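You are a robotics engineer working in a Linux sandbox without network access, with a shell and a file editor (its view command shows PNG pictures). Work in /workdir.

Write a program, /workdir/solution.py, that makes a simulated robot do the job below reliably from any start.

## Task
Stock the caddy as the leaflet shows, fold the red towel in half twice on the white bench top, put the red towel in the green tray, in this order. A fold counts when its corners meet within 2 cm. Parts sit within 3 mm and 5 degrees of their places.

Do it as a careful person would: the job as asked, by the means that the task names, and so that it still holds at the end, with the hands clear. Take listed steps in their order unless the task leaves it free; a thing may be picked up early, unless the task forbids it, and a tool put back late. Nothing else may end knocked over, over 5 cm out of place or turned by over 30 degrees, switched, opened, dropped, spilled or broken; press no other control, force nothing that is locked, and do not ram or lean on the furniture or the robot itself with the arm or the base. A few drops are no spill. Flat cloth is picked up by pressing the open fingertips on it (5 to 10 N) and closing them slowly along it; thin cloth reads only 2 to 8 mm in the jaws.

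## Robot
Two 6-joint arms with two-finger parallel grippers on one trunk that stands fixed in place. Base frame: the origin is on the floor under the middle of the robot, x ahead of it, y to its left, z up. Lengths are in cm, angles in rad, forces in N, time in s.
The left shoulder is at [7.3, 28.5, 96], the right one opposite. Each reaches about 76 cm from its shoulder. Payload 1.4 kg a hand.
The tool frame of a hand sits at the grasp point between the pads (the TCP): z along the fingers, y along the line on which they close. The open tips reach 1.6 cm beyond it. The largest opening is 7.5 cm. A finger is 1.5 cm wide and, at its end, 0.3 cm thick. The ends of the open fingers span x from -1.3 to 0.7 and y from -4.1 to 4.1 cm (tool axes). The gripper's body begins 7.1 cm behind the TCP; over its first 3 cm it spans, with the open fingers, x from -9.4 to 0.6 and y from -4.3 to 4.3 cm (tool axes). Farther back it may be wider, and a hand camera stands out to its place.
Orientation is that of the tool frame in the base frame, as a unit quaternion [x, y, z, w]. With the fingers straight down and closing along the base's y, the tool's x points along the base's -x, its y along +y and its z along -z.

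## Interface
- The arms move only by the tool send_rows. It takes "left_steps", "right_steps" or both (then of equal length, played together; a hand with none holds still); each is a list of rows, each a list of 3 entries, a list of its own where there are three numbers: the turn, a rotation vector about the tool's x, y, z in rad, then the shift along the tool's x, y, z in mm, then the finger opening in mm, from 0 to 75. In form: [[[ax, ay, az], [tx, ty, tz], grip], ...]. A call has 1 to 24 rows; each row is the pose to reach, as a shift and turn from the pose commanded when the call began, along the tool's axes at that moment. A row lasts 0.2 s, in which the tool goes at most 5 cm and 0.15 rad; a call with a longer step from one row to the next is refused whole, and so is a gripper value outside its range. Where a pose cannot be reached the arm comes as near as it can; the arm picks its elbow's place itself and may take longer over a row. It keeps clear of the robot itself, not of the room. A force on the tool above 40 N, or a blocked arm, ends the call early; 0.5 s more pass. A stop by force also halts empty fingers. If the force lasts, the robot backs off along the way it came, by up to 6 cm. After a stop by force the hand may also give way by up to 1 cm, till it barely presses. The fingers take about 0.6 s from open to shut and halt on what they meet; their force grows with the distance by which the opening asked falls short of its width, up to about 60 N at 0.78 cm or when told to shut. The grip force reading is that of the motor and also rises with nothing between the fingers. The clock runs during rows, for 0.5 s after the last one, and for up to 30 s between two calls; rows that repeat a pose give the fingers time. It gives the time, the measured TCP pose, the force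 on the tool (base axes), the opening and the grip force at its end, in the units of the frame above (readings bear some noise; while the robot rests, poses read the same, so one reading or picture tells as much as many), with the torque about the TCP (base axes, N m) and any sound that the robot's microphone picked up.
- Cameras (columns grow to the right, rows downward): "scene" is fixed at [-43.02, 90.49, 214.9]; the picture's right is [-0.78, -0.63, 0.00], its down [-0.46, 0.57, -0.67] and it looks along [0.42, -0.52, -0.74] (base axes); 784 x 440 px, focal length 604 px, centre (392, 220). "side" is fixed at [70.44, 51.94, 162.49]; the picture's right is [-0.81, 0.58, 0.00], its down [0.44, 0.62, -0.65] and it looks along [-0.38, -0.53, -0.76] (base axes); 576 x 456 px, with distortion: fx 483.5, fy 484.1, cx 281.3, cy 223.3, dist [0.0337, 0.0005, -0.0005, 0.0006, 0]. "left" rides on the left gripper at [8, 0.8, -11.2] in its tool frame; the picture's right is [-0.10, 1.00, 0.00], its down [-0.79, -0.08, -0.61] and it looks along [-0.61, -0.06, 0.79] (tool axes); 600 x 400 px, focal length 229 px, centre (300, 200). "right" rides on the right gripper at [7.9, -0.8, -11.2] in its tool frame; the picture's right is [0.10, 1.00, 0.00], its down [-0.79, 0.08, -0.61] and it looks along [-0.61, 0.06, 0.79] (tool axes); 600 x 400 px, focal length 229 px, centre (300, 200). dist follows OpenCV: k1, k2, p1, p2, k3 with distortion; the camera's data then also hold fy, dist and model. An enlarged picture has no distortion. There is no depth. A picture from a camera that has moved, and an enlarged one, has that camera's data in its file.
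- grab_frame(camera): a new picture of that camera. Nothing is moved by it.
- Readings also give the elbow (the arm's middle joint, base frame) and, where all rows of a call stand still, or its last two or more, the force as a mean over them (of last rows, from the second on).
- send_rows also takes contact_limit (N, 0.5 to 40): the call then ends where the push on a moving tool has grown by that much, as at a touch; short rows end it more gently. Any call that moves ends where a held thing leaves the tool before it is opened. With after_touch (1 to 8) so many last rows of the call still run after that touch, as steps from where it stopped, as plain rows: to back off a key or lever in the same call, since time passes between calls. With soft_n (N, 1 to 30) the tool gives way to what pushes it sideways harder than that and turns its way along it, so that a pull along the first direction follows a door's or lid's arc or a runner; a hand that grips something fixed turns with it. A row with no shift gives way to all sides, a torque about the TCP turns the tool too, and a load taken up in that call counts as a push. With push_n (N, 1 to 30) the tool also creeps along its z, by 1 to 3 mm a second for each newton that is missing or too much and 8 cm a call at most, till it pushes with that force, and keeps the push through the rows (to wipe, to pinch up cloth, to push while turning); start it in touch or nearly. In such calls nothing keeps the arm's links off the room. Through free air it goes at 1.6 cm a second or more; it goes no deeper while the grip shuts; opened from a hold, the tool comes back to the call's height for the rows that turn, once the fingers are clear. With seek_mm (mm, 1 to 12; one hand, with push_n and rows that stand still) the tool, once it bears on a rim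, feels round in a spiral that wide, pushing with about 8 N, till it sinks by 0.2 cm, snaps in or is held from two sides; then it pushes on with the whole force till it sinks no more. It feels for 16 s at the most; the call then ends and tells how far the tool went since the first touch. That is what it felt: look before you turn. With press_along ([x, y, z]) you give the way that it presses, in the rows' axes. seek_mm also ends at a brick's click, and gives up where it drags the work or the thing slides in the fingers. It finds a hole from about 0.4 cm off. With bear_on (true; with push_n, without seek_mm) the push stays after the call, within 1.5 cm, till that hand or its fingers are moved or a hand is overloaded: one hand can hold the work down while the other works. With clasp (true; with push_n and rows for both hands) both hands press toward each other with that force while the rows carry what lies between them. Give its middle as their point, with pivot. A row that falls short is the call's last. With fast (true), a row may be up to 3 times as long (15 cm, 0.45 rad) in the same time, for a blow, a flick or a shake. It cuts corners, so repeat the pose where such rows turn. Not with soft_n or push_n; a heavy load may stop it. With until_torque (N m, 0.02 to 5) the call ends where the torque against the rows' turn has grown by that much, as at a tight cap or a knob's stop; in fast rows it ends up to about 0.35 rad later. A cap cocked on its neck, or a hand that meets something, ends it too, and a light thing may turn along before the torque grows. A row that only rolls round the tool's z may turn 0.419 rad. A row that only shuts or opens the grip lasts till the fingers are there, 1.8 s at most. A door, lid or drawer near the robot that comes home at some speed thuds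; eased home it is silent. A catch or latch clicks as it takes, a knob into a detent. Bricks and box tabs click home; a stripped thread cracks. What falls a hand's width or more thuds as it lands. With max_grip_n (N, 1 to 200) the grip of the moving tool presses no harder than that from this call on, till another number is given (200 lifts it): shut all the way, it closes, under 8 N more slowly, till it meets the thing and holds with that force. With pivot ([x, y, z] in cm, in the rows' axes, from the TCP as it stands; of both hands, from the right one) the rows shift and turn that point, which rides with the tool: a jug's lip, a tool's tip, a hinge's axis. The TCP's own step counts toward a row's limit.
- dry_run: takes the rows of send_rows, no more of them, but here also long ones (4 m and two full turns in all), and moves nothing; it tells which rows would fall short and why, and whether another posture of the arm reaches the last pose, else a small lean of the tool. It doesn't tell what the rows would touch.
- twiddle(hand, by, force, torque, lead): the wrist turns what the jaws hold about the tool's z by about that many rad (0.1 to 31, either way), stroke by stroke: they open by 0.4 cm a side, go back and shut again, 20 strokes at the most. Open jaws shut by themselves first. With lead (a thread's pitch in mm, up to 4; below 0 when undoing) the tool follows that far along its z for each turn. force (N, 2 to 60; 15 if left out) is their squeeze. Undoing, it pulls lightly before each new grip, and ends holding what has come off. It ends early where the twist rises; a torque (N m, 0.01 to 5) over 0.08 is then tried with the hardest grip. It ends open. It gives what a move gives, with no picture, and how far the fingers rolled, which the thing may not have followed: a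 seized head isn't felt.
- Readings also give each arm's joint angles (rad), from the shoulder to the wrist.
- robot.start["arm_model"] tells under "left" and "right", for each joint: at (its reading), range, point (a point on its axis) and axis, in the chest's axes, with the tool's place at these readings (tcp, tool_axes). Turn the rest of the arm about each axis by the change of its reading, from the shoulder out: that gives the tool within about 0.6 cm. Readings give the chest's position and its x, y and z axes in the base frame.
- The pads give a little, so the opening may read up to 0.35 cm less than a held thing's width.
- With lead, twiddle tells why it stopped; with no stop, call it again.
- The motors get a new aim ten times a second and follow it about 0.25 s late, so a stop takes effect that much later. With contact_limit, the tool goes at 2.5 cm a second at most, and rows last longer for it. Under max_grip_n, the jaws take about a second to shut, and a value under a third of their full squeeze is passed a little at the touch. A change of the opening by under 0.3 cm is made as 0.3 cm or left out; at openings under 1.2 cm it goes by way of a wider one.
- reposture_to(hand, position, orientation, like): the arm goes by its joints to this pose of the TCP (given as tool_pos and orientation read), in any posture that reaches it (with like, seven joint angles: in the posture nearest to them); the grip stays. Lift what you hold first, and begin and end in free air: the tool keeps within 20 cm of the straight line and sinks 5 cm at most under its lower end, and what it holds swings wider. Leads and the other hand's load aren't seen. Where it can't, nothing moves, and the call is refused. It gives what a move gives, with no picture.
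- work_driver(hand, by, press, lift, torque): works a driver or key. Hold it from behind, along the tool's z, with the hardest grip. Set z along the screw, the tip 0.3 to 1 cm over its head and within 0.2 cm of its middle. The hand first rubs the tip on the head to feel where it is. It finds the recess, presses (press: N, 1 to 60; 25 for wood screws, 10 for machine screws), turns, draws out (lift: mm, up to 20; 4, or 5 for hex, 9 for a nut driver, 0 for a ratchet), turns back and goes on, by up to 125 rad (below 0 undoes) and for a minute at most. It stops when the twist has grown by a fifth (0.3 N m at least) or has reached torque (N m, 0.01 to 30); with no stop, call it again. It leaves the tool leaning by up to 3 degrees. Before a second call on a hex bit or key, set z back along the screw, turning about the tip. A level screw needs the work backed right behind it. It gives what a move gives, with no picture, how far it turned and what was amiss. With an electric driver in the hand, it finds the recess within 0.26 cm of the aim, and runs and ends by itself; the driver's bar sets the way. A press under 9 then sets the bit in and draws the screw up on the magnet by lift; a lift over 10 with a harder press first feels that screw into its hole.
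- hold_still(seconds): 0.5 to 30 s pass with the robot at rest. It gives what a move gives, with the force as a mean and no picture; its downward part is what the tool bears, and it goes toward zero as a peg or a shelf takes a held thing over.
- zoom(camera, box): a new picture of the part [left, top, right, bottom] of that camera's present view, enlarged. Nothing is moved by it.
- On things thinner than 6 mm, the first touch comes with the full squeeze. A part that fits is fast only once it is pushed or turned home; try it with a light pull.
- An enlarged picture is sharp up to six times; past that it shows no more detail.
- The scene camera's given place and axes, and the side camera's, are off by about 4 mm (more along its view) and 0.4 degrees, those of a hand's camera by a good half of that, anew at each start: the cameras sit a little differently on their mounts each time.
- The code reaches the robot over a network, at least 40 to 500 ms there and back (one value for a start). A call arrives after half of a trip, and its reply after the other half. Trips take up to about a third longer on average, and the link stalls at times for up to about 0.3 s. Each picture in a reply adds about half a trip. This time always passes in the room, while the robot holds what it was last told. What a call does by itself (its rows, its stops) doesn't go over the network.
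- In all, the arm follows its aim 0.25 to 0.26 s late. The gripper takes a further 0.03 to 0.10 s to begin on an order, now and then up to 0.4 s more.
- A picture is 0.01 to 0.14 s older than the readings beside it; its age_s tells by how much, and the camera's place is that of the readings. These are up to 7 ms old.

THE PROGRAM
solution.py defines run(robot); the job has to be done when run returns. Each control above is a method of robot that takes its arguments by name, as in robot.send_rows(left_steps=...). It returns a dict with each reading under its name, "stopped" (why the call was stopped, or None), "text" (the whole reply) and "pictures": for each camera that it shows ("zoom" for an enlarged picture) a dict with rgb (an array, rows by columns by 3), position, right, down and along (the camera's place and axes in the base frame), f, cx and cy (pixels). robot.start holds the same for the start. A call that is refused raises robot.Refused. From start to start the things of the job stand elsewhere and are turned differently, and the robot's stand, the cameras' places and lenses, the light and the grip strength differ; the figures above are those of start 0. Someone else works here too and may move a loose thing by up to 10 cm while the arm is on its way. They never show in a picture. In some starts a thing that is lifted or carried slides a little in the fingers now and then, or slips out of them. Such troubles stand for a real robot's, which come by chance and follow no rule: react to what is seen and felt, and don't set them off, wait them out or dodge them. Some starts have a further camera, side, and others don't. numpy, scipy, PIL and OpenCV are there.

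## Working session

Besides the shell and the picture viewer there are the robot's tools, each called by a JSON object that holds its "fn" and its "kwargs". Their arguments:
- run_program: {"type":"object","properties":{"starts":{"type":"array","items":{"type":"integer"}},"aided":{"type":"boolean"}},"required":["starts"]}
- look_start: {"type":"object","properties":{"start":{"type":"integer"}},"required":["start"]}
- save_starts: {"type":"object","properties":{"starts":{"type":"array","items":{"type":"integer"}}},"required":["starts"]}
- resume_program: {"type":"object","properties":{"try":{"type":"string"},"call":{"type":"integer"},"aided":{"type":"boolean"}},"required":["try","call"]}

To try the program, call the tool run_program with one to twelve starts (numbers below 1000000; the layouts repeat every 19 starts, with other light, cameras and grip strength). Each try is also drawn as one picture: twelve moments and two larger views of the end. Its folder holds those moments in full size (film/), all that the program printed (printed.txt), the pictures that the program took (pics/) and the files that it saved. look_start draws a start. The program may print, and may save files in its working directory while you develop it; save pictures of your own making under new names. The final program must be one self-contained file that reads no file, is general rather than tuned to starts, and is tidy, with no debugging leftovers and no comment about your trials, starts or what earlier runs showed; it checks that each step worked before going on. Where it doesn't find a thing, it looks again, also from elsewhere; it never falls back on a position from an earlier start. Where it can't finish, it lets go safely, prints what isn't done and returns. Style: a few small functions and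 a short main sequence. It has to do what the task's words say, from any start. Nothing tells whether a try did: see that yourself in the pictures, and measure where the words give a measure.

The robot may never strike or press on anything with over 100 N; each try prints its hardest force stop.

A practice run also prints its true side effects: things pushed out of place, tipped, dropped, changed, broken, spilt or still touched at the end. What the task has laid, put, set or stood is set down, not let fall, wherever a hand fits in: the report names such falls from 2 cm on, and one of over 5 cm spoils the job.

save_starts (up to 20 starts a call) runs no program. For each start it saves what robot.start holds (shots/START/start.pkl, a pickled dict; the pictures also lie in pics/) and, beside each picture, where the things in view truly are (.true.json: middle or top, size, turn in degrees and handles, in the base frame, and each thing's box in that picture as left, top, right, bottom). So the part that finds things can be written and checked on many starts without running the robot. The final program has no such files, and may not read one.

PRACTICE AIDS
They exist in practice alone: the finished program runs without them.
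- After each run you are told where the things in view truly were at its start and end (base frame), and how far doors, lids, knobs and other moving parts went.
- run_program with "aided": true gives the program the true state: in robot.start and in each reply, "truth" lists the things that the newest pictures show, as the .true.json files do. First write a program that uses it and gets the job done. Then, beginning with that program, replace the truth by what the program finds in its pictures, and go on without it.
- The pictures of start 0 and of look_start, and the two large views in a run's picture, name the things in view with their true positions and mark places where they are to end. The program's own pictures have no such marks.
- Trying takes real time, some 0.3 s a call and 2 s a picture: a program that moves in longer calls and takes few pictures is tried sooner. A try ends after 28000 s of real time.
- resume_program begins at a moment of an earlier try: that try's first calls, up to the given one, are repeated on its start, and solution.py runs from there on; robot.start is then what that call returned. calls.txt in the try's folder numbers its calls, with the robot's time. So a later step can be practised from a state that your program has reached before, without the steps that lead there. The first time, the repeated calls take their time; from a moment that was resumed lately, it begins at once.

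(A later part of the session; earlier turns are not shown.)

```bash
cd /workdir && cat src/e_survey.py src/f_plan.py src/g_stock.py
```

```text
# ---------------------------------------------------------------- looking about

TRAVEL = 98.0


def bearing(hand, place):
    return heading(np.subtract(place[:2], FOOT[hand][:2, 3]))


def viewpoint(hand, target, turn, tilt, z):
    """A tool pose at height z whose camera has the target ahead of the fingers, turned and tilted as near as can be."""
    for aside in [*np.linspace(turn, 0, 5), *SIDE[hand] * np.array([20, -20, 40, -40, 60, -60])]:
        for more in range(tilt, tilt + 35 if aside else 70, 4):
            yaw = bearing(hand, target) + aside
            T = tool((0, 0, z), yaw, more)
            eye = apply(T, (8, 0, -11.2))
            ahead = (eye[2] - target[2]) * np.tan(np.radians(more + 13))
            T = shifted(T, [*(target[:2] - ahead * ray(yaw) - eye[:2]), 0])
            if reachable(hand, T):
                return T
    raise Failed(f"the {hand} hand finds no place from which to see {np.round(target)}")


def rise(rig, hands):
    """Go straight up, clear of everything."""
    low = {hand: rig.at(hand) for hand in hands if rig.at(hand)[2, 3] < TRAVEL - 2.5}
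    return low and rig.move({hand: [within_reach(hand, raised(T, min(T[2, 3] + up, TRAVEL))) for up in (3, 7, 30)]
                             for hand, T in low.items()}, 15)


def travel(rig, goals):
    """Go over everything to these poses; hands that are in each other's way draw back and go one by one."""
    stopped = rise(rig, goals) or rig.move({hand: [T] for hand, T in goals.items()}, 22, by_joints=True)
    if stopped and len(goals) > 1:
        for hand in goals:
            travel(rig, {hand: parked(hand)})
        return any([travel(rig, {hand: T}) for hand, T in goals.items()])
    return stopped


def parked(hand):
    return tool((24, 40 * SIDE[hand], 102), 25 * SIDE[hand], 15)


def seat(rig, name, z=-POCKET_DEPTH):
    """The pose of a thing in its pocket, or with its foot at some other height over the rim."""
    return rig.caddy() @ pose((*POCKETS[name][:2], z))


def caddy_bounds(rig):
    return apply(rig.caddy(), grid([-9.5, 9.5], [-11, 11], [0]).reshape(-1, 3))


def find_caddy(rig, filled=()):
    """Search the bench for the caddy: with the cameras as they stand, then from other places."""
    for place in (None, (50, -35), (50, 0), (65, -45), (38, -30)):
        if place:
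            target = np.array([*place, BENCH])
            travel(rig, {"left": parked("left"), "right": viewpoint("right", target, 0, 15, 101)})
        for camera in [camera for camera in ("scene", "side", "right") if camera in rig.lenses]:
            view = rig.look(camera)
            for yaws in (range(-24, 25, 6), range(30, 331, 6)):
                T, score = search_caddy(view, filled, (52, -12), 42, yaws)
                if score > 0.45:
                    return rig.reset("caddy", [*T[:2, 3], heading(T[:, 0])])
    raise Failed("the caddy is not to be seen")


def hide_stock(rig, view, filled):
    for name in filled:
        view.hide(hull(name, seat(rig, name), 0.2, POCKET_DEPTH))


def learn_from_caddy(rig, camera, filled=()):
    view = rig.look(camera, caddy_bounds(rig))
    yaw = heading(rig.caddy()[:, 0])
    guess, score = search_caddy(view, filled, rig.caddy()[:2, 3], 6, yaw + np.arange(-9, 10, 1.5))
    hide_stock(rig, view, filled)
    return score > 0.3 and rig.learn(view, guess) > 0.3


def calibrate(rig):
    """Look at the caddy from several sides with each hand, to learn where the hands and cameras truly are."""
    views = {"right": [(0, 22, 97), (50, 18, 95), (15, 40, 95), (-35, 25, 96), (65, 30, 97)],
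             "left": [(0, 40, 100), (-28, 45, 97), (-15, 30, 103)]}
    for hand, other in (("right", "left"), ("left", "right")):
        for turn, tilt, z in views[hand]:
            centre = rig.caddy()[:3, 3]
            travel(rig, {hand: viewpoint(hand, centre, turn, tilt, z), other: parked(other)})
            learn_from_caddy(rig, hand)
    travel(rig, {hand: parked(hand) for hand in SIDE})
    for camera in set(rig.lenses) - set(SIDE):
        learn_from_caddy(rig, camera)


def survey(rig, names):
    """Where these things stand on the bench: seen from before the caddy, and from elsewhere if need be."""
    places = grid(np.arange(16, 74, 0.5), np.arange(-72, 12, 0.5), [BENCH]).reshape(-1, 3)
    places = places[gap(places, rig.caddy(), CADDY[:2], 0, 0) > 0.5, :2]
    views, found = [], {}
    for spots in ([(-20, 19), (-21, 1), (-20, -16)], [(-7, -20), (-14, -6), (-6, 22)], [(-26, -12), (-26, 14), (-12, 32)]):
        for spot in spots:
            target = np.r_[np.maximum(rig.caddy()[:2, 3] + spot, [24, -60]), BENCH]
            travel(rig, {"right": viewpoint("right", target, -0.6 * bearing("right", target), 8, 100)})
            views.append(rig.look("right"))
        for name in sorted(names, key=lambda name: name == "grey"):
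            if found.get(name, (None, 0))[1] < 0.8:
                T, score = found[name] = search_item(views, name, places)
                places = places[norm(places - T[:2, 3], axis=1) > 3.5] if score >= 0.8 else places
        if min(score for _, score in found.values()) >= 0.8:
            break
    return {name: T for name, (T, score) in found.items() if score > 0.55}


# ---------------------------------------------------------------- planning a grasp

PLATE = (pose((4, 0, 0)), (12, 45), 0, 86.0)
POST = {hand: (FOOT[hand], (0, 0), 7.0, 5.0) for hand in SIDE}


def clearance(rig, T, opening, things):
    """How near the right hand comes to the things, the caddy, the robot's plate and the room behind and beside them."""
    points, caddy = apply(T, hand_points("right", opening)), rig.caddy()
    boxes = [solid for name, at in things.items() for solid in solids(name, at)]
    boxes += [PLATE, POST["right"], (caddy, CADDY[:2], 0, 0)]
    wrist = apply(T, np.negative(TCP))
    arm = np.r_[points, [wrist + [*(12 * ray(bearing("right", wrist))), 0] @ np.diag([T[2, 2] ** 2] * 3)]]
    behind = caddy[0, 3] + 12 + 0.5 * (arm[:, 2] - BENCH) - arm[:, 0]
    beside = arm[:, 1] - (caddy[1, 3] - 33)
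    return min(behind.min(), beside.min(), *(gap(points, *box).min() for box in boxes))


def merit(rig, T, opening, things):
    """How good a tool pose is: clear of things first, with an easy wrist second."""
    q = joints("right", T)
    return min(clearance(rig, T, opening, things), 1.5) - 0.06 * q[5] ** 2 - 0.1 * (q[4] - np.pi / 2) ** 2


def best_pose(rig, name, at, hold, opening, things, rise=0.0):
    """The best tool pose for a thing that is at a pose and is held so; a round thing may be turned any way."""
    best = -np.inf, None
    for turn in range(0, 360, 10 if name in STACKS else 180):
        upright = at @ pose(turn=UP * np.radians(turn)) @ hold
        try:
            above = within_reach("right", shifted(upright, UP * rise), 0 if name in STACKS else 20, at[:3, 3], [0])
            T = within_reach("right", shifted(above, -UP * rise), 0 if name in STACKS else 6, at[:3, 3], [0])
        except Failed:
            continue
        score = merit(rig, T, opening, things) - 0.05 * angle_between(T, upright)
        best = max(best, (score, T), key=lambda option: option[0])
    return best


def plan_grasp(rig, name, things):
    """The tool pose at which to take a thing so that it can also be put in its pocket."""
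    others = {other: at for other, at in things.items() if other != name}
    best = -np.inf, None
    for tilt in range(0, 57, 7):
        hold = tool((0, 0, GRIP_HEIGHT[name]), 90, tilt)
        take, T = best_pose(rig, name, things[name], hold, thickness(name) + 1.8, others, 3)
        put, _ = best_pose(rig, name, seat(rig, name), hold, thickness(name) + 0.8, others, 5)
        score = min(take, put) + 0.3 * max(take, put) - 0.01 * abs(tilt - (21 if name in STACKS else 10))
        best = max(best, (score, T), key=lambda option: option[0])
    if best[0] < -1.0:
        raise Failed(f"the hand has no room to take the {name} thing")
    return best[1]


# ---------------------------------------------------------------- stocking the caddy

class Held:
    """A thing in the right hand. Its pose in the tool's frame is followed by its label, should it slide or swing."""

    def __init__(self, rig, name, at):
        self.rig, self.name = rig, name
        T = inv(rig.at("right")) @ at
        axis, grip = T[:3, 2 if name in STACKS else 0], apply(T, UP * GRIP_HEIGHT[name])
        squared = unit(axis * ([1, 0, 1] if name in STACKS else [0, 1, 0]))
        self.pose = self.first = shifted(turned(T, np.cross(axis, squared), grip), (0, -grip[1], 0))
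        if name in STACKS:
            self.before = rig.look("right", hull(name, self.at(), 1.0))
            radius, _, top, *_ = STACKS[name][0]
            facing = heading(apply(inv(self.at()), self.before.T[:3, 3]))
            z, angle = np.moveaxis(grid(np.arange(0.3, top, 0.1), facing + np.linspace(-55, 55, 24)), -1, 0)
            self.label = apply(self.first, np.dstack([radius * ray(angle), z]))

    def at(self):
        return self.rig.at("right") @ self.pose

    def pattern(self, view, slip, blur):
        uv = view.project(apply(view.T @ inv(self.rig.mounts["right"]) @ slip, self.label))
        patch = view.sample(view.tones, uv)
        fine = cv2.GaussianBlur(patch, (0, 0), blur) - cv2.GaussianBlur(patch, (0, 0), 3 * blur + 3)
        return unit((np.tanh(6 * fine) * view.clear(uv)[..., None]).ravel())

    def slip(self, view):
        """How the label has moved in the tool's frame since the thing was gripped."""
        down = -self.first[:3, 2]
        ways = np.array([down, np.cross([0, 1, 0], down), [0, 1, 0]])
        before = {blur: self.pattern(self.before, np.eye(4), blur) for blur in (2.0, 0.8)}

        def moved(x):
            return pose(x[1:] @ ways, (0, x[0], 0))

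        def cost(x, blur):
            return 0.02 * np.log1p(np.sum((x / [0.1, 0.6, 0.3, 0.1]) ** 2)) - before[blur] @ self.pattern(view, moved(x), blur)

        coarse = sorted(grid(np.arange(-0.45, 0.46, 0.05), np.arange(-0.6, 3, 0.2), [0], [0]).reshape(-1, 4), key=lambda x: cost(x, 2.0))
        simplex = np.r_[np.zeros((1, 4)), np.diag([0.03, 0.1, 0.1, 0.05])]
        best = min((optimize.minimize(cost, x, 0.8, "Nelder-Mead", options={"initial_simplex": x + simplex, "xatol": 0.004})
                    for x in [np.zeros(4)] + coarse[:5]), key=lambda result: result.fun)
        return moved(best.x * (best.fun < -0.4))

    def measure(self, view):
        guess = self.slip(view) @ self.first if self.name in STACKS else self.first
        prior = np.diag(np.square([0.01, 0.02, 0.01, 0.25, 0.2, 0.25]))
        x, _, share = fit_outline(view, item_outline(self.name, guess), self.rig.at("right"), prior, 0.4)
        self.pose = pose(x[3:], x[:3]) @ guess if share > 0.35 else guess


def stands_near(view, name, T, span):
    """The pose of a thing if it stands within a span of this one, else None."""
    axis = np.arange(-span, span + 0.1, 0.4)
    fits = fit_standing(view, name, T), search_item([view], name, T[:2, 3] + grid(axis, axis).reshape(-1, 2))
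    found, score = max(fits, key=lambda fit: fit[1])
    return found if score > 0.5 else None


def holds(rig):
    return rig.opening["right"] == 0 and rig.width("right") > 1.0


def look_again(rig, name, T):
    """Where a thing stands now, seen from a little farther off; None if it is not near its old pose."""
    travel(rig, {"right": viewpoint("right", T[:3, 3], 0, 12, TRAVEL)})
    return stands_near(rig.look("right", hull(name, T, 6)), name, T, 4)


def take(rig, name, things):
    """Grip a thing where it stands. Returns it as held, or None if it was not there."""
    grasp = plan_grasp(rig, name, things)
    above = within_reach("right", shifted(grasp, UP * (height(name) - GRIP_HEIGHT[name] + 3.5)))
    rig.opening["right"] = thickness(name) + 1.8
    if travel(rig, {"right": within_reach("right", raised(above, TRAVEL))}) or rig.move({"right": [above]}):
        return None
    found = stands_near(rig.look("right", hull(name, things[name], 2.5)), name, things[name], 1.6)
    if found is None:
        found = look_again(rig, name, things[name])
        if found is None or norm((found - things[name])[:2, 3]) > 1.6:
            return None
        rig.move({"right": [within_reach("right", raised(above, TRAVEL))]}, by_joints=True)
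    turn = 0 if name in STACKS else (heading(found[:, 0]) - heading(things[name][:, 0]) + 90) % 180 - 90
    grasp = shifted(turned(grasp, UP * np.radians(turn), things[name][:3, 3]), (found - things[name])[:3, 3])
    things[name] = found
    for up in (height(name) - GRIP_HEIGHT[name] + 2.2, 1.0, 0.0):
        if rig.move({"right": [within_reach("right", shifted(grasp, UP * up))]}, 8):
            return None
    rig.grip(["right"], [0], max_grip_n=40)
    if abs(rig.width("right") - thickness(name)) > 0.5:
        rig.grip(["right"], [thickness(name) + 1.8])
        return None
    return Held(rig, name, found)


def sight(rig, held, filled):
    """Look past the held thing at the caddy and measure both. Tells whether the caddy is where it was."""
    near = apply(seat(rig, held.name, 0), grid([-6, 6], [-6, 6], [0]).reshape(-1, 3))
    for nudge in (0.1, 0.3):
        view = rig.look("right", np.r_[hull(held.name, held.at(), 0.5), near])
        free = view.free.copy()
        view.hide(hull(held.name, held.at(), 0.3))
        hide_stock(rig, view, filled)
        if rig.learn(view, nudge=nudge) > 0.5:
            view.free = free
            held.measure(view)
            return True
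    return False


def over_pocket(rig, held, aim, z):
    """The tool pose, turned about as the aim is, that has the held thing's foot at a height over its pocket's rim."""
    at = seat(rig, held.name, z)
    step = 1 if held.name in STACKS else 180
    options = [at @ pose(turn=UP * np.radians(turn)) @ inv(held.pose) for turn in range(0, 360, step)]
    T = max(options, key=lambda T: np.trace(T[:3, :3].T @ aim[:3, :3]))
    return within_reach("right", T, pivot=at[:3, 3])


def foot(rig, held):
    return apply(inv(seat(rig, held.name, 0)) @ held.at(), (0, 0, 0))


def lower_in(rig, held, aim):
    """Lower the held thing by steps, feeling round for the pocket if it stays on the rim. Tells whether it went in."""
    for z in (1.5, 0.9, 0.4, -0.3, -0.7, -0.9):
        if rig.move({"right": [over_pocket(rig, held, aim, z)]}, 5):
            return False
        if foot(rig, held)[2] < -0.7:
            break
    else:
        T, radii = rig.read("right"), np.r_[np.linspace(0.15, 0.45, 14), 0.2, 0]
        circle = [turned(T, UP * 0.04 * r * np.sin(2.3 * k), T[:3, 3]) for k, r in enumerate(radii)]
        rig.send({"right": [T] + [shifted(C, [*(r * ray(60 * k)), -0.3]) for k, (C, r) in enumerate(zip(circle, radii))]})
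    left = foot(rig, held)[2] + POCKET_DEPTH
    if left > POCKET_DEPTH - 0.5:
        return False
    rig.send({"right": [rig.read("right"), shifted(rig.read("right"), -UP * (left + 0.1))]})
    return foot(rig, held)[2] < 0.9 - POCKET_DEPTH


def approach(rig, held, aim, filled):
    """Bring the held thing close over its pocket. Tells whether the caddy is where it was."""
    if norm(foot(rig, held)[:2]) > 2:
        pocket = seat(rig, held.name, 0)[:3, 3]
        turn = np.clip(heading(-aim[:, 0]) - bearing("right", pocket), -35, 35)
        travel(rig, {"right": viewpoint("right", pocket - [3, 0, 0], turn, 18, TRAVEL + 2)})
        if not holds(rig) or not sight(rig, held, filled):
            return False
        travel(rig, {"right": within_reach("right", raised(over_pocket(rig, held, aim, 0), TRAVEL))})
    rig.move({"right": [over_pocket(rig, held, aim, 2.8)]}, 10)
    rig.move({"right": [over_pocket(rig, held, aim, 2.1)]}, 5)
    return holds(rig) and sight(rig, held, filled)


def put_in(rig, held, things, filled):
    """Carry the held thing to its pocket and set it in. Tells whether it went in."""
    name = held.name
    others = {other: T for other, T in things.items() if other != name}
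    for _ in range(5):
        _, aim = best_pose(rig, name, seat(rig, name), inv(held.pose), thickness(name) + 0.8, others, 5)
        if aim is None or not holds(rig):
            return False
        if not approach(rig, held, aim, filled):
            if holds(rig):
                refind_caddy(rig, things, filled)
        elif lower_in(rig, held, aim):
            rig.grip(["right"], [thickness(name) + 1.0] * 2)
            return True
        else:
            rig.move({"right": [within_reach("right", shifted(rig.at("right"), UP * 4))]}, 8)
    return False


def refind_caddy(rig, things, filled):
    travel(rig, {"right": parked("right")})
    find_caddy(rig, filled)
    for turn in (30, -20):
        travel(rig, {"right": viewpoint("right", rig.caddy()[:3, 3], turn, 20, 101)})
        learn_from_caddy(rig, "right", filled)
    things.update({name: seat(rig, name) for name in filled})


def is_seated(rig, name):
    """Rise from a pocket and see, from there or from beside it, whether its thing stands in it."""
    T, prior = seat(rig, name), np.diag(np.square([0.05, 0.05, 0.02, 0.3, 0.3, 0.5]))
    rise(rig, ["right"])
    for turn in (None, 30, -30):
        if turn:
            travel(rig, {"right": viewpoint("right", T[:3, 3], turn, 20, TRAVEL + 2)})
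        x, _, share = fit_outline(rig.look("right", hull(name, T, 2.0)), item_outline(name), T, prior, 0.5)
        if share > 0.35 and norm(x[3:]) < 0.8 and norm(x[:2]) < 0.12:
            return True
    return False


def put_back(rig, name, grasp):
    """Stand the held thing where it was taken; it may have slid down in the fingers, so go gently."""
    travel(rig, {"right": within_reach("right", raised(grasp, TRAVEL))})
    rig.move({"right": [within_reach("right", shifted(grasp, UP * 3))]}, 10)
    rig.move({"right": [within_reach("right", shifted(grasp, -UP * 0.3))]}, 3)
    rig.grip(["right"], [thickness(name) + 1.8] * 2)


def stock(rig, name, things, filled):
    """One try at taking a thing to its pocket. Tells whether it now stands there."""
    held = take(rig, name, things) if name in things else None
    if held is None:
        return False
    grasp = rig.at("right")
    try:
        return put_in(rig, held, things, filled) and is_seated(rig, name)
    finally:
        if holds(rig):
            put_back(rig, name, grasp)


def stock_caddy(rig, names=POCKETS):
    things, filled = survey(rig, list(POCKETS)), []
    for name in names:
        for _ in range(4):
            if stock(rig, name, things, filled):
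                break
            rise(rig, ["right"])
            rig.opening["right"] = 7.5
            things = {**survey(rig, [other for other in POCKETS if other not in filled]),
                      **{other: things[other] for other in filled}}
        else:
            raise Failed(f"the {name} thing is not in its pocket")
        things[name] = seat(rig, name)
        filled.append(name)
```

```bash
cd /workdir && cat src/i_cloth.py dev/e8.py dev/xlog.py dev/tab.py dev/wr.py dev/vw.py
```

```text
# ---------------------------------------------------------------- handling cloth

def jaws(hand, xy, lift, yaw, lean=0.0, most=60):
    """The tool pose with the fingertips over a place, as upright as reach and the robot's body allow; None if there is none."""
    tip = np.array([*xy[:2], BENCH + lift])
    for tilt in sorted(range(-16, most + 1, 2), key=lambda tilt: abs(tilt - 4)):
        T = tool((0, 0, 0), yaw, tilt, lean)
        T = shifted(T, tip + UP * 0.6 * abs(np.sin(np.radians(tilt))) - apply(T, (0, 0, 1.6)))
        if reachable(hand, T) and min(gap(apply(T, hand_points(hand, 4)), *box).min() for box in (PLATE, POST[hand])) > 2.5:
            return T
    return None


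def fingertips(hand, xy, lift, yaw, lean=0.0):
    """The same, with the yaw giving way toward the arm's own direction where it must."""
    toward = (bearing(hand, xy) - yaw + 180) % 360 - 180
    for share in np.arange(0, 1.01, 0.1):
        T = jaws(hand, xy, lift, yaw + share * toward, lean * (1 - share), 70 if abs(toward) * (1 - share) < 35 else 40)
        if T is not None:
            return T
    raise Failed(f"{np.round(xy)} is out of the {hand} hand's reach")


def tips(rig, hand):
    return apply(rig.at(hand), (0, 0, 1.6))


def hover(rig, spots, opening, lift=6):
    """Bring each hand's open fingers over its spot, given as a place and a yaw."""
    for hand in spots:
        rig.opening[hand] = opening
    if any(norm(tips(rig, hand)[:2] - xy) > 6 for hand, (xy, _) in spots.items()):
        travel(rig, {hand: fingertips(hand, xy, 19, yaw) for hand, (xy, yaw) in spots.items()})
    rig.move({hand: [fingertips(hand, xy, lift, yaw)] for hand, (xy, yaw) in spots.items()}, 15)


def press(rig, poses, depth):
    """Come down on the bench at these poses; the arms are soft, so aiming below it presses lightly."""
    for up in (2.0, -depth):
        rig.move({hand: [shifted(T, UP * up)] for hand, T in poses.items()}, 7)


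def gather(rig, poses, depth, drift=(0, 0, 0)):
    """Press the fingertips on the cloth and close them slowly, the hands drifting so far for each cm of closing."""
    press(rig, poses, depth)
    for _ in range(4):
        start = max(map(rig.width, poses))
        openings = [*np.arange(start - 0.5, 0.9, -0.5), 0]
        path = [pose(np.multiply(drift, start - max(width, 0.8))) for width in [start] + openings]
        if not rig.send({hand: [way @ rig.read(hand) for way in path] for hand in poses}, openings, max_grip_n=200):
            break
        rig.move({hand: [shifted(raised(rig.at(hand), T[2, 3]), -UP * depth)] for hand, T in poses.items()}, 7)
    rig.grip(poses, [0])


def pinch(rig, spots, depth=1.8):
    """Pinch up the cloth at each hand's spot and lift it a little. Tells whether each hand holds some."""
    gather(rig, {hand: fingertips(hand, xy, 0, yaw) for hand, (xy, yaw) in spots.items()}, depth)
    rig.move({hand: [shifted(rig.at(hand), UP * (depth + 2.5))] for hand in spots}, 7)
    return all(rig.width(hand) > 0.13 for hand in spots)


def let_go(rig, hands, opening=3.0, back=(0, 0)):
    rig.grip(hands, list(np.linspace(0, opening, 4)[1:]))
    rig.move({hand: [within_reach(hand, shifted(rig.at(hand), [*back, 4]))] for hand in hands}, 6)
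    rise(rig, hands)


def holding(hand, xy, lift, yaw, lean=0.0):
    """A tool pose for carrying cloth, with the fingertips over a place."""
    tip, T = np.array([*xy[:2], BENCH + lift]), tool((0, 0, 0), yaw, 4, lean)
    try:
        return within_reach(hand, shifted(T, tip - apply(T, (0, 0, 1.6))), pivot=tip)
    except Failed:
        return fingertips(hand, xy, lift, yaw, lean)


def side_by_side(rig, spots):
    """The two hands' spots, with the yaws turned toward each other no more than leaves room between the hands."""
    across = unit(spots["left"][0] - spots["right"][0])
    common = heading(across) - 90
    for share in np.arange(1, -0.35, -0.15):
        new = {hand: (xy, common + share * ((yaw - common + 180) % 360 - 180)) for hand, (xy, yaw) in spots.items()}
        if not rig.would_meet({hand: fingertips(hand, xy - 1.2 * SIDE[hand] * across, 3, yaw) for hand, (xy, yaw) in new.items()}):
            break
    return new


def astride(hand, edge, inward, lean, opening, depth, lift):
    """The tool pose that leans toward an edge of cloth, with its lower fingertip that deep under the edge."""
    across = np.r_[inward * np.cos(np.radians(lean)), np.sin(np.radians(lean))]
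    middle = np.r_[edge + inward * depth, lift] + across * (opening / 2 + 0.3)
    return fingertips(hand, middle[:2], middle[2], heading(inward) + 90 * SIDE[hand], -SIDE[hand] * lean)


def nip(rig, hand, edge, inward, lean, opening, outside=1.0, anchor=1.0, depth=1.6):
    """Pin the cloth with one finger and sweep its edge up against that with the other, so that the layers keep their places."""
    rig.opening[hand] = opening
    travel(rig, {hand: astride(hand, edge, inward, lean, opening, -outside, 17)})
    gather(rig, {hand: astride(hand, edge, inward, lean, opening, -outside, 0)}, depth,
           np.r_[anchor * inward * np.cos(np.radians(lean)), -0.6 * np.sin(np.radians(lean))] / 2)


def unhand(rig, hand, outward):
    """Let go of an edge that has been laid down, leaving the finger on the cloth's side where it is."""
    T = rig.read(hand)
    across = T[:3, 1] * np.sign(T[:2, 1] @ outward)
    way = np.r_[across[:2], abs(across[2])] / 2
    rig.send({hand: [shifted(T, way * w) for w in (0, 0.3, 1.2, 2.2, 2.2)]}, [1.3, 2.2, 3.2, 3.2])
    rig.move({hand: [within_reach(hand, shifted(rig.at(hand), [*(outward * far), up])) for far, up in ((2, 0.8), (4, 1.2), (5, 5))]}, 6)
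    rise(rig, [hand])
def corners(rig):
    t=[t for t in rig.now['truth'] if t['name']=='red towel']
    if t: rig.tw=t[0]
    return apply(rig.off,rig.tw['own_corners'])
def report(rig,tag,cams=(),near=None):
    C=corners(rig);rig.tag=tag;rig.extra=dict(off=rig.off)
    for c in cams:
        if c in rig.lenses: rig.look(c,None if c in SIDE else grid([C[:,0].min()-14,C[:,0].max()+14],[C[:,1].min()-20,C[:,1].max()+20],[74,max([80]+[tips(rig,h)[2] for h in SIDE if rig.width(h)<2.5])]).reshape(-1,3))
    if near: rig.look(near[0],grid(near[1][0]+np.array([-5,5]),near[1][1]+np.array([-5,5]),[75]).reshape(-1,3))
    C=corners(rig);rig.say(tag,'w',rig.width('left'),rig.width('right'),' | '.join(' '.join('%.1f'%v for v in c) for c in C),rig.tw['lies_open'],rig.tw['top_z'],'tips',*[tips(rig,h).round(1) for h in SIDE if rig.width(h)<2.5])
    return C
def overview(rig,tag,m=None,hands=SIDE,zoom=False):
    C=corners(rig);m=np.array([(C[:,0].min()+C[:,0].max())/2,C[:,1].mean(),74]) if m is None else np.r_[m,74]
    for h in SIDE: rig.opening[h]=7.5
    P={h:viewpoint(h,m+[0,SIDE[h]*10*(len(hands)-1),0],0,8,103 if len(hands)>1 else 99) if h in hands else parked(h) for h in SIDE}
    travel(rig,P);return report(rig,tag,hands,zoom and ('left',corners(rig)[:2].mean(0)))
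def lay_path(L,lam,drag=1.):
    return [(L+2+5*drag,L+3,0),(L+1+3*drag,L-1,0),(L-3,L-5,.3*lam),(L*.42,L*.36,.7*lam),(2.5,3.2,lam),(0,1.6,lam)]
def spread_of(C): return max(norm((a-b)[:2]) for a in C for b in C)
def rel(C): return ' '.join('(%.1f %.1f %.1f)'%(*(c-C.mean(0))[:2],c[2]-74) for c in C)
def x_spread(rig,B,var,C,first):
    yc=B[1]-1;x0=max(B[0]-33,27);Y={'left':-45,'right':45}
    def both(x,z,w,lean=0): return {h:fingertips(h,(x,yc+SIDE[h]*w/2),z,Y[h],SIDE[h]*lean) for h in SIDE}
    def run_(L,speed=11): return rig.move({h:[l[h] for l in L] for h in SIDE},speed)
    m=np.array(apply(rig.off,rig.tw['centre']));sp={}
    for h,k,ins in (('left',0,1.0),('right',3,1.6 if first else 1.0)):
        d=unit((m-C[k])[:2]);sp[h]=(C[k][:2]+ins*d,np.clip(heading(d),-50,50))
    y0=[v[1] for v in sp.values()];sp=side_by_side(rig,sp);rig.say('yaws',np.round(y0),np.round([v[1] for v in sp.values()]),norm(sp['left'][0]-sp['right'][0]))
    hover(rig,sp,3.8);report(rig,'over',SIDE if first else ())
    ok=pinch(rig,sp);report(rig,'pinched')
    if not ok: let_go(rig,SIDE);return overview(rig,'start')
    (a,ya),(b,yb)=sp.values();u=unit(a-b);w=max(27,norm(a-b)-2);c=np.array([max((a+b)[0]/2,x0+6),yc]);yaw=dict(left=ya,right=yb)
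    run_([{h:fingertips(h,sp[h][0]+SIDE[h]*u*(w-norm(a-b))/6,8,yaw[h]) for h in SIDE},{h:fingertips(h,c+SIDE[h]*u*w/2,17,yaw[h]) for h in SIDE},both(x0+8,31,max(33,w))])
    for k in range(7):
        a=norm(tips(rig,'left')-tips(rig,'right'));run_([both(x0+8,31,a+1.4)],5);b=norm(tips(rig,'left')-tips(rig,'right'))
        if b-a<.7 or b>38.2: break
    w=b-var['slack'];run_([both(x0+8,31,w-.7)],5);report(rig,'hang1',('side',))
    xt=min(B[0]+2,66);xe=max(24,min(B[0]-34,xt-36))
    run_([both(xt+2,30.5,w)]);run_([both(xt-4,26,w),both(xe+20,20,w),both(xe+10,9.5,w),both(xe+3.5,3,w),both(xe,1,w)]);report(rig,'laid1')
    let_go(rig,SIDE,3,(-1.5,0));return overview(rig,'flat1')
def is_flat(rig,C): return min(norm((C[0]-C[1])),norm((C[2]-C[3])))>26 and norm((C[1]-C[2])[:2])>40.5 and rig.tw['lies_open']>.85
def x_fold1(rig,B,var,C):
    yc=B[1]+2.5;xB=max(B[0]-33,29.5)
    def both(x,z,w,lean=0): return {h:fingertips(h,(x,yc+SIDE[h]*w/2),z,-90*SIDE[h],SIDE[h]*lean) for h in SIDE}
    def run_(L,speed=11): return rig.move({h:[l[h] for l in L] for h in SIDE},speed)
    u=unit((C[1]-C[2])[:2]);v=np.array([u[1],-u[0]])
    E={'left':C[1,:2]-14.6*v,'right':C[2,:2]-14.6*v}
    G={h:(E[h]-SIDE[h]*u*1.8+var['sh']*v,heading(-SIDE[h]*u)) for h in SIDE};w=norm(E['left']-E['right'])-3.6
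    hover(rig,G,4.5);pinch(rig,G);report(rig,'lift2')
    xm=(E['left'][0]+E['right'][0])/2;run_([both(xm,8,w),both(xm,17,w)],8);report(rig,'hang2')
    run_([both(xB+1+d,z,w,l) for d,z,l in lay_path(13,30)],9);report(rig,'fold1 held')
    let_go(rig,SIDE,4.5,(-4,0))
    C=overview(rig,'fold1',(xB+7,yc),zoom=True);rig.say('F1',(C[1]-C[0]).round(1),(C[2]-C[3]).round(1))
    if var['drag']:
        e={'left':(C[1]-C[0])[0],'right':(C[2]-C[3])[0]};K={'left':C[1,:2],'right':C[2,:2]}
        P={h:K[h]-SIDE[h]*u*3-v*(3.5 if e[h]<0 else 8) for h in SIDE}
        hover(rig,{h:(P[h],-45*SIDE[h]) for h in SIDE},0.8);press(rig,{h:fingertips(h,P[h],.8,-45*SIDE[h]) for h in SIDE},var['drag']);report(rig,'pressed')
        rig.send({h:[shifted(rig.read(h),[-f*(e[h]+.3*np.sign(e[h])),0,0]) for f in np.linspace(0,1,5)] for h in SIDE});report(rig,'dragged')
        rig.move({h:[shifted(rig.at(h),UP*5)] for h in SIDE},7)
        C=overview(rig,'fold1b',(xB+7,yc));rig.say('F1b',var['drag'],(C[1]-C[0]).round(1),(C[2]-C[3]).round(1))
    return C
def x_fold2(rig,B,var,C):
    h,o='right','left';off=var['off'];op,outside,anchor,lam=var['g']
    L=C[:2].mean(0)[:2];R=C[2:].mean(0)[:2];u=unit(L-R);v=np.array([u[1],-u[0]]);D=B[1]-2
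    edge=R-off*v;x=edge[0];travel(rig,{o:parked(o)})
    nip(rig,h,edge,u,lam,op,outside,anchor);rig.say('nip',edge);report(rig,'pinch3',(h,))
    p=tips(rig,h)[:2];dl=op-outside if anchor else op/2-outside+1.
    rig.move({h:[holding(h,(x,y),z,0,lam*f) for y,z,f in ((p[1]+1,5,1),(p[1]+3,14,.6),(p[1]-1,21,.2),(D-22,24,0))]},8)
    C=report(rig,'drag3',('side',h))
    G=C[:2].mean(0)[:2]-[off,0];le=-var['le']
    P=[(21,17,0),(15,14.5,.3),(dl+6,10,.6),(dl+2.5,6,.9),(dl+.5,3.2,1)]
    rig.move({h:[holding(h,G-[0,d],z,0,le*f) for d,z,f in P]},8);C=report(rig,'near3',('side',h))
    G=C[:2].mean(0)[:2]-[off,0]
    rig.move({h:[holding(h,G-[0,dl],2.1,0,le)]},4);report(rig,'fold2 held')
    unhand(rig,h,np.array([0,1.]));report(rig,'unhand3')
    C=overview(rig,'fold2',G-[0,7],['left'],True);rig.say('F2 %.1f'%spread_of(C),rel(C));return C
def x_transfer(rig,B,var,C):
    off,op,outside,anchor,lam=var['t'];h='left'
    G=np.array([C[:,0].mean()-off,C[:,1].max()]);nip(rig,h,G,np.array([0,-1.]),lam,op,outside,anchor)
    report(rig,'pinch4',(h,));p=tips(rig,h)[:2]
    rig.move({h:[holding(h,p-[0,d_],z,0,-lam*f) for d_,z,f in ((1,5,.8),(6,12,.4),(11,25,0))]},8)
    report(rig,'lift4',('side',))
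    tr=B[:2]+[-17,36];a2=ray(180);E=tr+[-7.5,7.3-off]
    P=[holding(h,E-a2*d,z+.6,90,-l) for d,z,l in [(19.5,24,0),(19,18,0)]+lay_path(17,28,.2)[2:]]
    rig.move({h:[holding(h,(tips(rig,h)[:2]+tr+[10,0])/2,26,45)]+P[:1]},12);report(rig,'hang5')
    rig.move({h:P[1:]},8);report(rig,'tray held',('side',))
    rig.grip([h],[1.3,2.2,3.2]);rig.move({h:[within_reach(h,shifted(rig.at(h),[-1.5,0,4]))]},6);rise(rig,[h])
    C=overview(rig,'end',tr,['left'],True);rig.say('END %.1f'%spread_of(C),rel(C),'K',C.mean(0)[:2]-tr)
def x_towel(rig,s,var):
    B=apply(rig.off,[*TAB[s]['B'],74]);C=overview(rig,'start')
    for k in range(3):
        C=x_spread(rig,B,var,C,k==0)
        if is_flat(rig,C): break
    C=x_fold1(rig,B,var,C);C=x_fold2(rig,B,var,C);x_transfer(rig,B,var,C)
ST=[18,2,0,15,9,12,14,7,3,4,6,8]
def VAR(s):
    i=ST.index(s) if s in ST else s%12
    return dict(slack=[.5,2.][i%2],sh=.4,drag=[0,1.,0,1.8][i//3],off=[7.3,5][i//2%2],g=[(4.2,1,1,6),(5.8,1,1,6),(4.2,-.9,0,0)][i%3],le=30,t=[(5.5,7,1,1,12),(5.5,7,.5,.5,35)][i//3%2])
def run(robot):
    rig=Rig(robot);s=layout(robot)
    try:
        rig.tag='find';find_caddy(rig);rig.tag='cal';calibrate(rig)
        rig.off=rig.caddy()@inv(standing(np.add(TAB[s]['B'],[-8.5,-37.5]),0,77));rig.say('layout',s,VAR(s),rig.off[:2,3])
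        try: stock_caddy(rig);rig.say('STOCKED')
        except Failed as e: rig.say('FAILED',e)
        travel(rig,{'right':parked('right')});x_towel(rig,s,VAR(s))
    except Exception: rig.say(traceback.format_exc())


# ---- development only
import pickle, time, os, traceback
np.set_printoptions(precision=2, suppress=True, linewidth=200)
_Rig = Rig
class Rig(_Rig):
    def __init__(s, robot):
        _Rig.__init__(s, robot); s.n = 0; s.tag = ''; s.t0 = time.time(); s.truth = robot.start.get('truth', []); s.extra = {}
    def view(s, camera, picture):
        v = _Rig.view(s, camera, picture)
        p = dict(picture); p['rgb'] = None
        with open('views.pkl', 'ab') as f:
            pickle.dump(dict(n=s.n, tag=s.tag, cam=camera, pic=p, png=cv2.imencode('.png', picture['rgb'])[1], T=v.T, white=v.white, errors=s.errors.copy(), doubt=s.doubt.copy(), mounts=s.mounts,
                             now={k: x for k, x in s.now.items() if k not in ('pictures', 'arm_model')}, truth=s.now.get('truth'), extra=dict(s.extra), at={h: s.at(h) for h in SIDE}), f)
        s.n += 1
        return v
    def send(s, paths, openings=None, **o):
        r = _Rig.send(s, paths, openings, **o)
        if r: s.say('STOP', r[:110])
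        for l in s.now['text'].split('\n'):
            if 'out of reach' in l or 'sound' in l or 'heard' in l: s.say('NOTE', l[:5], l[-110:], s.tag)
        if getattr(s,'trace',None): s.traced.append(s.trace())
        return r
    def say(s, *a):
        with open('log.txt','a') as f: print(f"[{s.now['t']:.0f} {time.time()-s.t0:.0f} p{s.n}]", *a, file=f)

TAB={0: {'key': [18.6, -63.1, 27.3, -1.2], 'B': [56.6, -3.0], 'items': {'horn': [(30.0), (-32.8), -91], 'lotion': [(25.6), (-50.3), -70], 'spray': [(26.9), (-41.4), 83], 'teal': [(27.7), (-61.5), 25], 'grey': [(34.0), (-41.8), -172], 'pink': [(46.4), (-61.5), 135], 'green': [(42.3), (-55.6), -11], 'blue': [(32.7), (-23.3), 120], 'yellow': [(28.1), (-11.9), 60]}}, 1: {'key': [27.3, -28.6, 27.4, 3.6], 'B': [56.6, 12.0], 'items': {'horn': [(31.9), (-45.5), 51], 'lotion': [(21.0), (-13.1), 132], 'spray': [(34.0), (-18.1), 9], 'teal': [(27.1), (-26.3), -124], 'grey': [(41.7), (-40.7), -91], 'pink': [(33.5), (-11.1), -7], 'green': [(28.3), (-39.0), -82], 'blue': [(27.7), (-13.0), 26], 'yellow': [(35.7), (-31.1), -2]}}, 2: {'key': [22.9, -49.6, 26.9, 5.2], 'B': [71.6, 12.0], 'items': {'horn': [(48.0), (-41.0), 88], 'lotion': [(49.1), (-34.8), -12], 'spray': [(47.1), (-13.6), 175], 'teal': [(39.2), (-48.1), 17], 'grey': [(39.2), (-31.9), 84], 'pink': [(62.1), (-49.0), -8], 'green': [(55.6), (-39.8), 12], 'blue': [(45.9), (-5.2), -127], 'yellow': [(49.4), (-23.3), 102]}}, 3: {'key': [18.4, -53.0, 27.2, -1.2], 'B': [61.6, 2.0], 'items': {'horn': [(55.0), (-50.5), 172], 'lotion': [(29.5), (-40.5), 24], 'spray': [(45.0), (-17.4), -109], 'teal': [(36.3), (-56.0), 77], 'grey': [(47.0), (-56.2), 116], 'pink': [(32.8), (-22.7), 156], 'green': [(37.0), (-50.9), -92], 'blue': [(39.1), (-26.4), 19], 'yellow': [(38.3), (-15.5), -67]}},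 4: {'key': [30.6, -32.9, 27.3, -2.3], 'B': [61.6, 2.0], 'items': {'horn': [(37.5), (-29.0), 48], 'lotion': [(36.4), (-40.8), 5], 'spray': [(29.6), (-12.5), -106], 'teal': [(28.7), (-48.3), 0], 'grey': [(37.2), (-52.1), 45], 'pink': [(29.3), (-36.3), 68], 'green': [(34.3), (-62.0), -73], 'blue': [(34.5), (-21.0), -96], 'yellow': [(30.7), (-29.6), 125]}}, 5: {'key': [31.2, -24.2, 26.6, 5.8], 'B': [61.6, 7.0], 'items': {'horn': [(38.7), (-37.9), -74], 'lotion': [(38.5), (-25.9), 95], 'spray': [(44.7), (-14.1), 159], 'teal': [(30.8), (-43.3), 126], 'grey': [(35.2), (-52.4), -131], 'pink': [(49.6), (-49.6), -18], 'green': [(33.3), (-15.6), 16], 'blue': [(27.7), (-24.2), 117], 'yellow': [(32.7), (-25.5), 169]}}, 6: {'key': [31.9, -27.9, 27.1, 4.3], 'B': [56.6, 7.0], 'items': {'horn': [(52.7), (-9.4), -138], 'lotion': [(33.6), (-32.4), -38], 'spray': [(33.2), (-19.5), -14], 'teal': [(36.1), (-45.8), -72], 'grey': [(24.0), (-39.0), -68], 'pink': [(24.5), (-21.3), 156], 'green': [(50.5), (-49.9), 159], 'blue': [(27.6), (-53.3), 44], 'yellow': [(37.5), (-13.0), -108]}}, 7: {'key': [31.6, -23.7, 26.8, 5.2], 'B': [56.6, 7.0], 'items': {'horn': [(27.5), (-32.1), 8], 'lotion': [(25.0), (-56.0), -102], 'spray': [(32.9), (-12.7), 144], 'teal': [(43.5), (-47.1), -90], 'grey': [(29.0), (-45.0), 0], 'pink': [(38.2), (-56.7), 26], 'green': [(42.7), (-10.5), 98], 'blue': [(32.9), (-36.7), 84], 'yellow': [(34.0), (-31.5), 18]}}, 8: {'key': [32.8, -42.1, 27.2, -1.1], 'B': [61.6, 2.0], 'items': {'horn': [(29.0), (-46.8), -79], 'lotion': [(36.5), (-45.5), 136], 'spray': [(38.5), (-36.2), -6], 'teal': [(36.0), (-61.1), -173], 'grey': [(56.2), (-54.5), -70], 'pink': [(38.1), (-23.6), -40], 'green': [(29.3), (-53.4), 101], 'blue': [(30.0), (-27.1), -144], 'yellow': [(31.9), (-14.2), -4]}}, 9: {'key':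 [18.9, -52.4, 27.3, 0.5], 'B': [66.6, 7.0], 'items': {'horn': [(38.7), (-54.1), 17], 'lotion': [(44.3), (-31.6), 8], 'spray': [(50.0), (-12.8), -105], 'teal': [(41.9), (-38.0), -102], 'grey': [(31.9), (-51.6), -177], 'pink': [(36.2), (-12.0), 4], 'green': [(34.7), (-39.4), -173], 'blue': [(35.2), (-21.0), -15], 'yellow': [(44.3), (-44.9), 107]}}, 10: {'key': [31.1, -24.3, 27.4, 0.4], 'B': [61.6, 2.0], 'items': {'horn': [(28.8), (-60.0), 118], 'lotion': [(52.1), (-59.4), 71], 'spray': [(50.1), (-20.1), 112], 'teal': [(38.3), (-58.1), -145], 'grey': [(40.2), (-19.9), -88], 'pink': [(39.7), (-37.2), -13], 'green': [(30.4), (-12.8), 93], 'blue': [(37.6), (-25.9), -116], 'yellow': [(29.7), (-37.1), -48]}}, 11: {'key': [29.1, -26.6, 27.2, -1.7], 'B': [61.6, 2.0], 'items': {'horn': [(51.3), (-61.4), -146], 'lotion': [(44.9), (-54.1), -5], 'spray': [(38.9), (-37.5), 25], 'teal': [(30.8), (-56.2), 113], 'grey': [(31.0), (-40.0), 177], 'pink': [(31.1), (-29.6), 145], 'green': [(37.1), (-17.5), -15], 'blue': [(35.8), (-45.1), 71], 'yellow': [(33.7), (-10.9), 102]}}, 12: {'key': [31.2, -24.1, 27.2, 2.9], 'B': [66.6, 7.0], 'items': {'horn': [(42.2), (-22.7), -50], 'lotion': [(35.0), (-12.1), 73], 'spray': [(42.6), (-30.6), -67], 'teal': [(45.6), (-51.7), 90], 'grey': [(40.3), (-58.3), 72], 'pink': [(35.9), (-35.8), 61], 'green': [(35.3), (-28.2), 158], 'blue': [(50.8), (-46.2), -93], 'yellow': [(37.1), (-48.0), -41]}}, 13: {'key': [33.3, -30.7, 27.2, 2.8], 'B': [56.6, 7.0], 'items': {'horn': [(28.4), (-21.9), 170], 'lotion': [(40.6), (-50.0), -158], 'spray': [(23.3), (-49.1), -165], 'teal': [(32.1), (-54.2), -48], 'grey': [(33.5), (-30.5), -22], 'pink': [(34.5), (-19.9), -81], 'green': [(34.4), (-43.9), -80], 'blue': [(49.9), (-11.2), -121], 'yellow': [(33.0), (-13.4), -16]}}, 14: {'key':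 [25.7, -59.0, 27.3, 1.6], 'B': [66.6, 7.0], 'items': {'horn': [(43.3), (-12.6), -76], 'lotion': [(63.1), (-47.1), -62], 'spray': [(32.6), (-24.3), -74], 'teal': [(37.0), (-44.2), -137], 'grey': [(43.4), (-34.7), 33], 'pink': [(39.0), (-52.4), -111], 'green': [(43.8), (-57.8), -73], 'blue': [(36.6), (-15.2), -129], 'yellow': [(38.9), (-26.7), 27]}}, 15: {'key': [27.7, -36.6, 27.2, -1.4], 'B': [66.6, -3.0], 'items': {'horn': [(57.0), (-63.2), 73], 'lotion': [(35.2), (-32.7), 76], 'spray': [(35.6), (-14.5), -118], 'teal': [(36.3), (-60.8), 124], 'grey': [(36.0), (-50.8), -126], 'pink': [(39.8), (-26.4), 168], 'green': [(45.7), (-47.6), -2], 'blue': [(54.3), (-21.0), 175], 'yellow': [(38.8), (-39.4), -130]}}, 16: {'key': [20.7, -51.6, 27.1, 1.4], 'B': [56.6, 7.0], 'items': {'horn': [(51.3), (-45.5), 90], 'lotion': [(32.7), (-38.0), -81], 'spray': [(26.2), (-16.4), -179], 'teal': [(27.7), (-54.2), -154], 'grey': [(43.6), (-16.1), -86], 'pink': [(27.1), (-33.9), -90], 'green': [(35.8), (-52.7), -21], 'blue': [(41.2), (-47.2), -76], 'yellow': [(33.7), (-16.4), 103]}}, 17: {'key': [35.0, -35.4, 27.4, 0.7], 'B': [61.6, 2.0], 'items': {'horn': [(35.2), (-17.7), -84], 'lotion': [(38.5), (-33.1), 144], 'spray': [(29.7), (-41.1), 156], 'teal': [(31.2), (-61.4), 34], 'grey': [(38.1), (-50.7), -80], 'pink': [(31.3), (-31.1), 103], 'green': [(38.9), (-59.4), 39], 'blue': [(41.7), (-17.2), 22], 'yellow': [(29.2), (-18.4), -101]}}, 18: {'key': [27.8, -33.7, 27.4, -0.7], 'B': [51.6, 7.0], 'items': {'horn': [(35.5), (-13.9), 126], 'lotion': [(28.3), (-29.0), 47], 'spray': [(19.9), (-27.5), -169], 'teal': [(21.9), (-47.6), 77], 'grey': [(39.0), (-49.3), -44], 'pink': [(25.2), (-20.4), -154], 'green': [(23.0), (-56.3), 30], 'blue': [(28.0), (-41.5), 125], 'yellow': [(21.7), (-15.3), 113]}}}
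def layout(robot):
    tr=robot.start['truth'];B=[t for t in tr if t['name']=='white bench top'][0]['top'][:2]
    def cost(s):
        P=np.array([v[:2] for v in TAB[s]['items'].values()])
        return 9*norm(np.subtract(B,TAB[s]['B']))+sum(norm(np.subtract(t['centre'][:2],TAB[s]['items'][k][:2])) for k,n in KIND.items() if k in STACKS for t in tr if t['name']==n)+sum(norm(P-t['centre'][:2],axis=1).min() for t in tr if t['name']=='face zinc stick')
    return min(TAB,key=cost)

KIND={'horn':'signal horn','lotion':'sun lotion bottle','spray':'sting spray can','teal':'lesson wax block','grey':'lesson wax block'}
def true_rel(rig,name):
    "true centre of the nearest such item, relative to its seat's centre, in the true caddy frame"
    tr=rig.now.get('truth') or [];c=[t for t in tr if t['name']=='lesson caddy' and 'centre' in t]
    if c: rig.tc=standing(c[0]['centre'],c[0]['yaw']+90,77)
    c=[t for t in tr if t['name']==KIND.get(name,'face zinc stick')]
    if not c or not hasattr(rig,'tc'): return None
    f=lambda t:apply(inv(rig.tc),t['centre'])-[*POCKETS[name][:2],height(name)/2]
    t=min(c,key=lambda t:norm(f(t)[:2]));return f(t),t['tilt']
def wrap(fn,before=None,after=None):
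    f=globals()[fn]
    def g(*a,**k):
        if before: before(*a,**k)
        r=f(*a,**k)
        if after: after(r,*a,**k)
        return r
    globals()[fn]=g
def _tag(t):
    def b(rig,name=None,*a,**k): rig.tag=t;rig.extra['name']=name if isinstance(name,str) else None
    return b
wrap('survey',_tag('survey'),lambda r,rig,names:rig.say('survey',{k:v[:2,3].round(1).tolist() for k,v in r.items()}))
def _tk(rig,name,things): rig.tag='take';rig.extra=dict(name=name,things=dict(things))
wrap('take',_tk,lambda r,rig,name,things:rig.say('take',name,r is not None,rig.width('right'),rig.now['right_gripper_force'],'moved',(things[name]-rig.extra['things'][name])[:2,3],'tilt',round(np.degrees(np.arcsin(-rig.at('right')[2,0])))))
def _sb(rig,held,filled): rig.tag='sight';rig.extra.update(name=held.name,item=held.pose,first=held.first,filled=list(filled))
def _sa(r,rig,held,filled):
    if not r: return rig.say('  sight NO CADDY')
    name=held.name;I=inv(seat(rig,name,0))@held.at();t=true_rel(rig,name)
    rig.say('  sight',name,'foot',foot(rig,held),'dheld',(held.pose-held.first)[:3,3],round(angle_between(held.pose,held.first),1),'err',t and apply(I,UP*height(name)/2)-UP*height(name)/2-t[0],'tilt',round(np.degrees(np.arccos(min(I[2,2],1))),1),t and t[1])
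wrap('sight',_sb,_sa)
def _lb(rig,held,aim): rig.trace=lambda:foot(rig,held);rig.traced=[]
def _la(r,rig,held,aim): rig.trace=None;rig.say('  lower',r,held.name,len(rig.traced),' '.join(str(v) for v in rig.traced[-5:]),'true',true_rel(rig,held.name))
wrap('lower_in',_lb,_la)
wrap('is_seated',_tag('seated'),lambda r,rig,name:rig.say('  seated',r,true_rel(rig,name)))
wrap('refind_caddy',lambda rig,*a:rig.say('REFIND'))

wrap('look_again',None,lambda r,rig,name,T:rig.say('LOOKAGAIN',name,None if r is None else (r-T)[:2,3]))
wrap('put_back',lambda rig,name,g:rig.say('PUTBACK',name))

_slip=Held.slip
def _sl(s,view):
    r=_slip(s,view);x=twist(r)
    if norm(x*[10,10,10,1,1,1])>.25: s.rig.say('  SLID',s.name,x)
    return r
Held.slip=_sl
_mv=Rig.move
def _m(s,*a,**k):
    r=_mv(s,*a,**k)
    if r and 'blocked' in r: s.say('BLOCKED',s.tag,traceback.extract_stack()[-2].name,traceback.extract_stack()[-3].name)
    return r
Rig.move=_m
from lib import *
import sys
def views(run):
    out=[]
    with open(glob.glob(f'/workdir/runs/{run}')[0]+'/views.pkl','rb') as f:
        while True:
            try: out.append(pickle.load(f))
            except EOFError: return out
def img(e): return cv2.imdecode(e['png'],1)
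def mkview(e):
    v=View(e['cam'],dict(e['pic'],rgb=img(e)),e['T'],e['white'])
    if e['cam'] in SIDE: v.hide_hand(inv(e['mounts'][e['cam']]),e['now'][e['cam']+'_width'])
    return v
def tile(i,label,H=300):
    h,w=i.shape[:2]
    if w>1.5*h: i=i[:,(w-int(1.5*h))//2:][:,:int(1.5*h)]
    i=cv2.resize(i,(int(i.shape[1]*H/h),H),interpolation=cv2.INTER_AREA).copy();cv2.putText(i,label,(5,16),0,.5,(255,255,0),1);return i
if __name__=='__main__':
    ims=[]
    for run in sys.argv[1].split(','):
        for e in views(run):
            n,tag,cam=e['n'],e['tag'],e['cam'];name=e['extra'].get('name')
            if eval(sys.argv[2]): ims.append(tile(img(e),f"{run.split('t')[-1]}:{n} {cam} {tag}",int(sys.argv[4]) if len(sys.argv)>4 else 260))
    sheet(ims,int(sys.argv[3]) if len(sys.argv)>3 else 4,'/workdir/v/a.png');print(len(ims))
```

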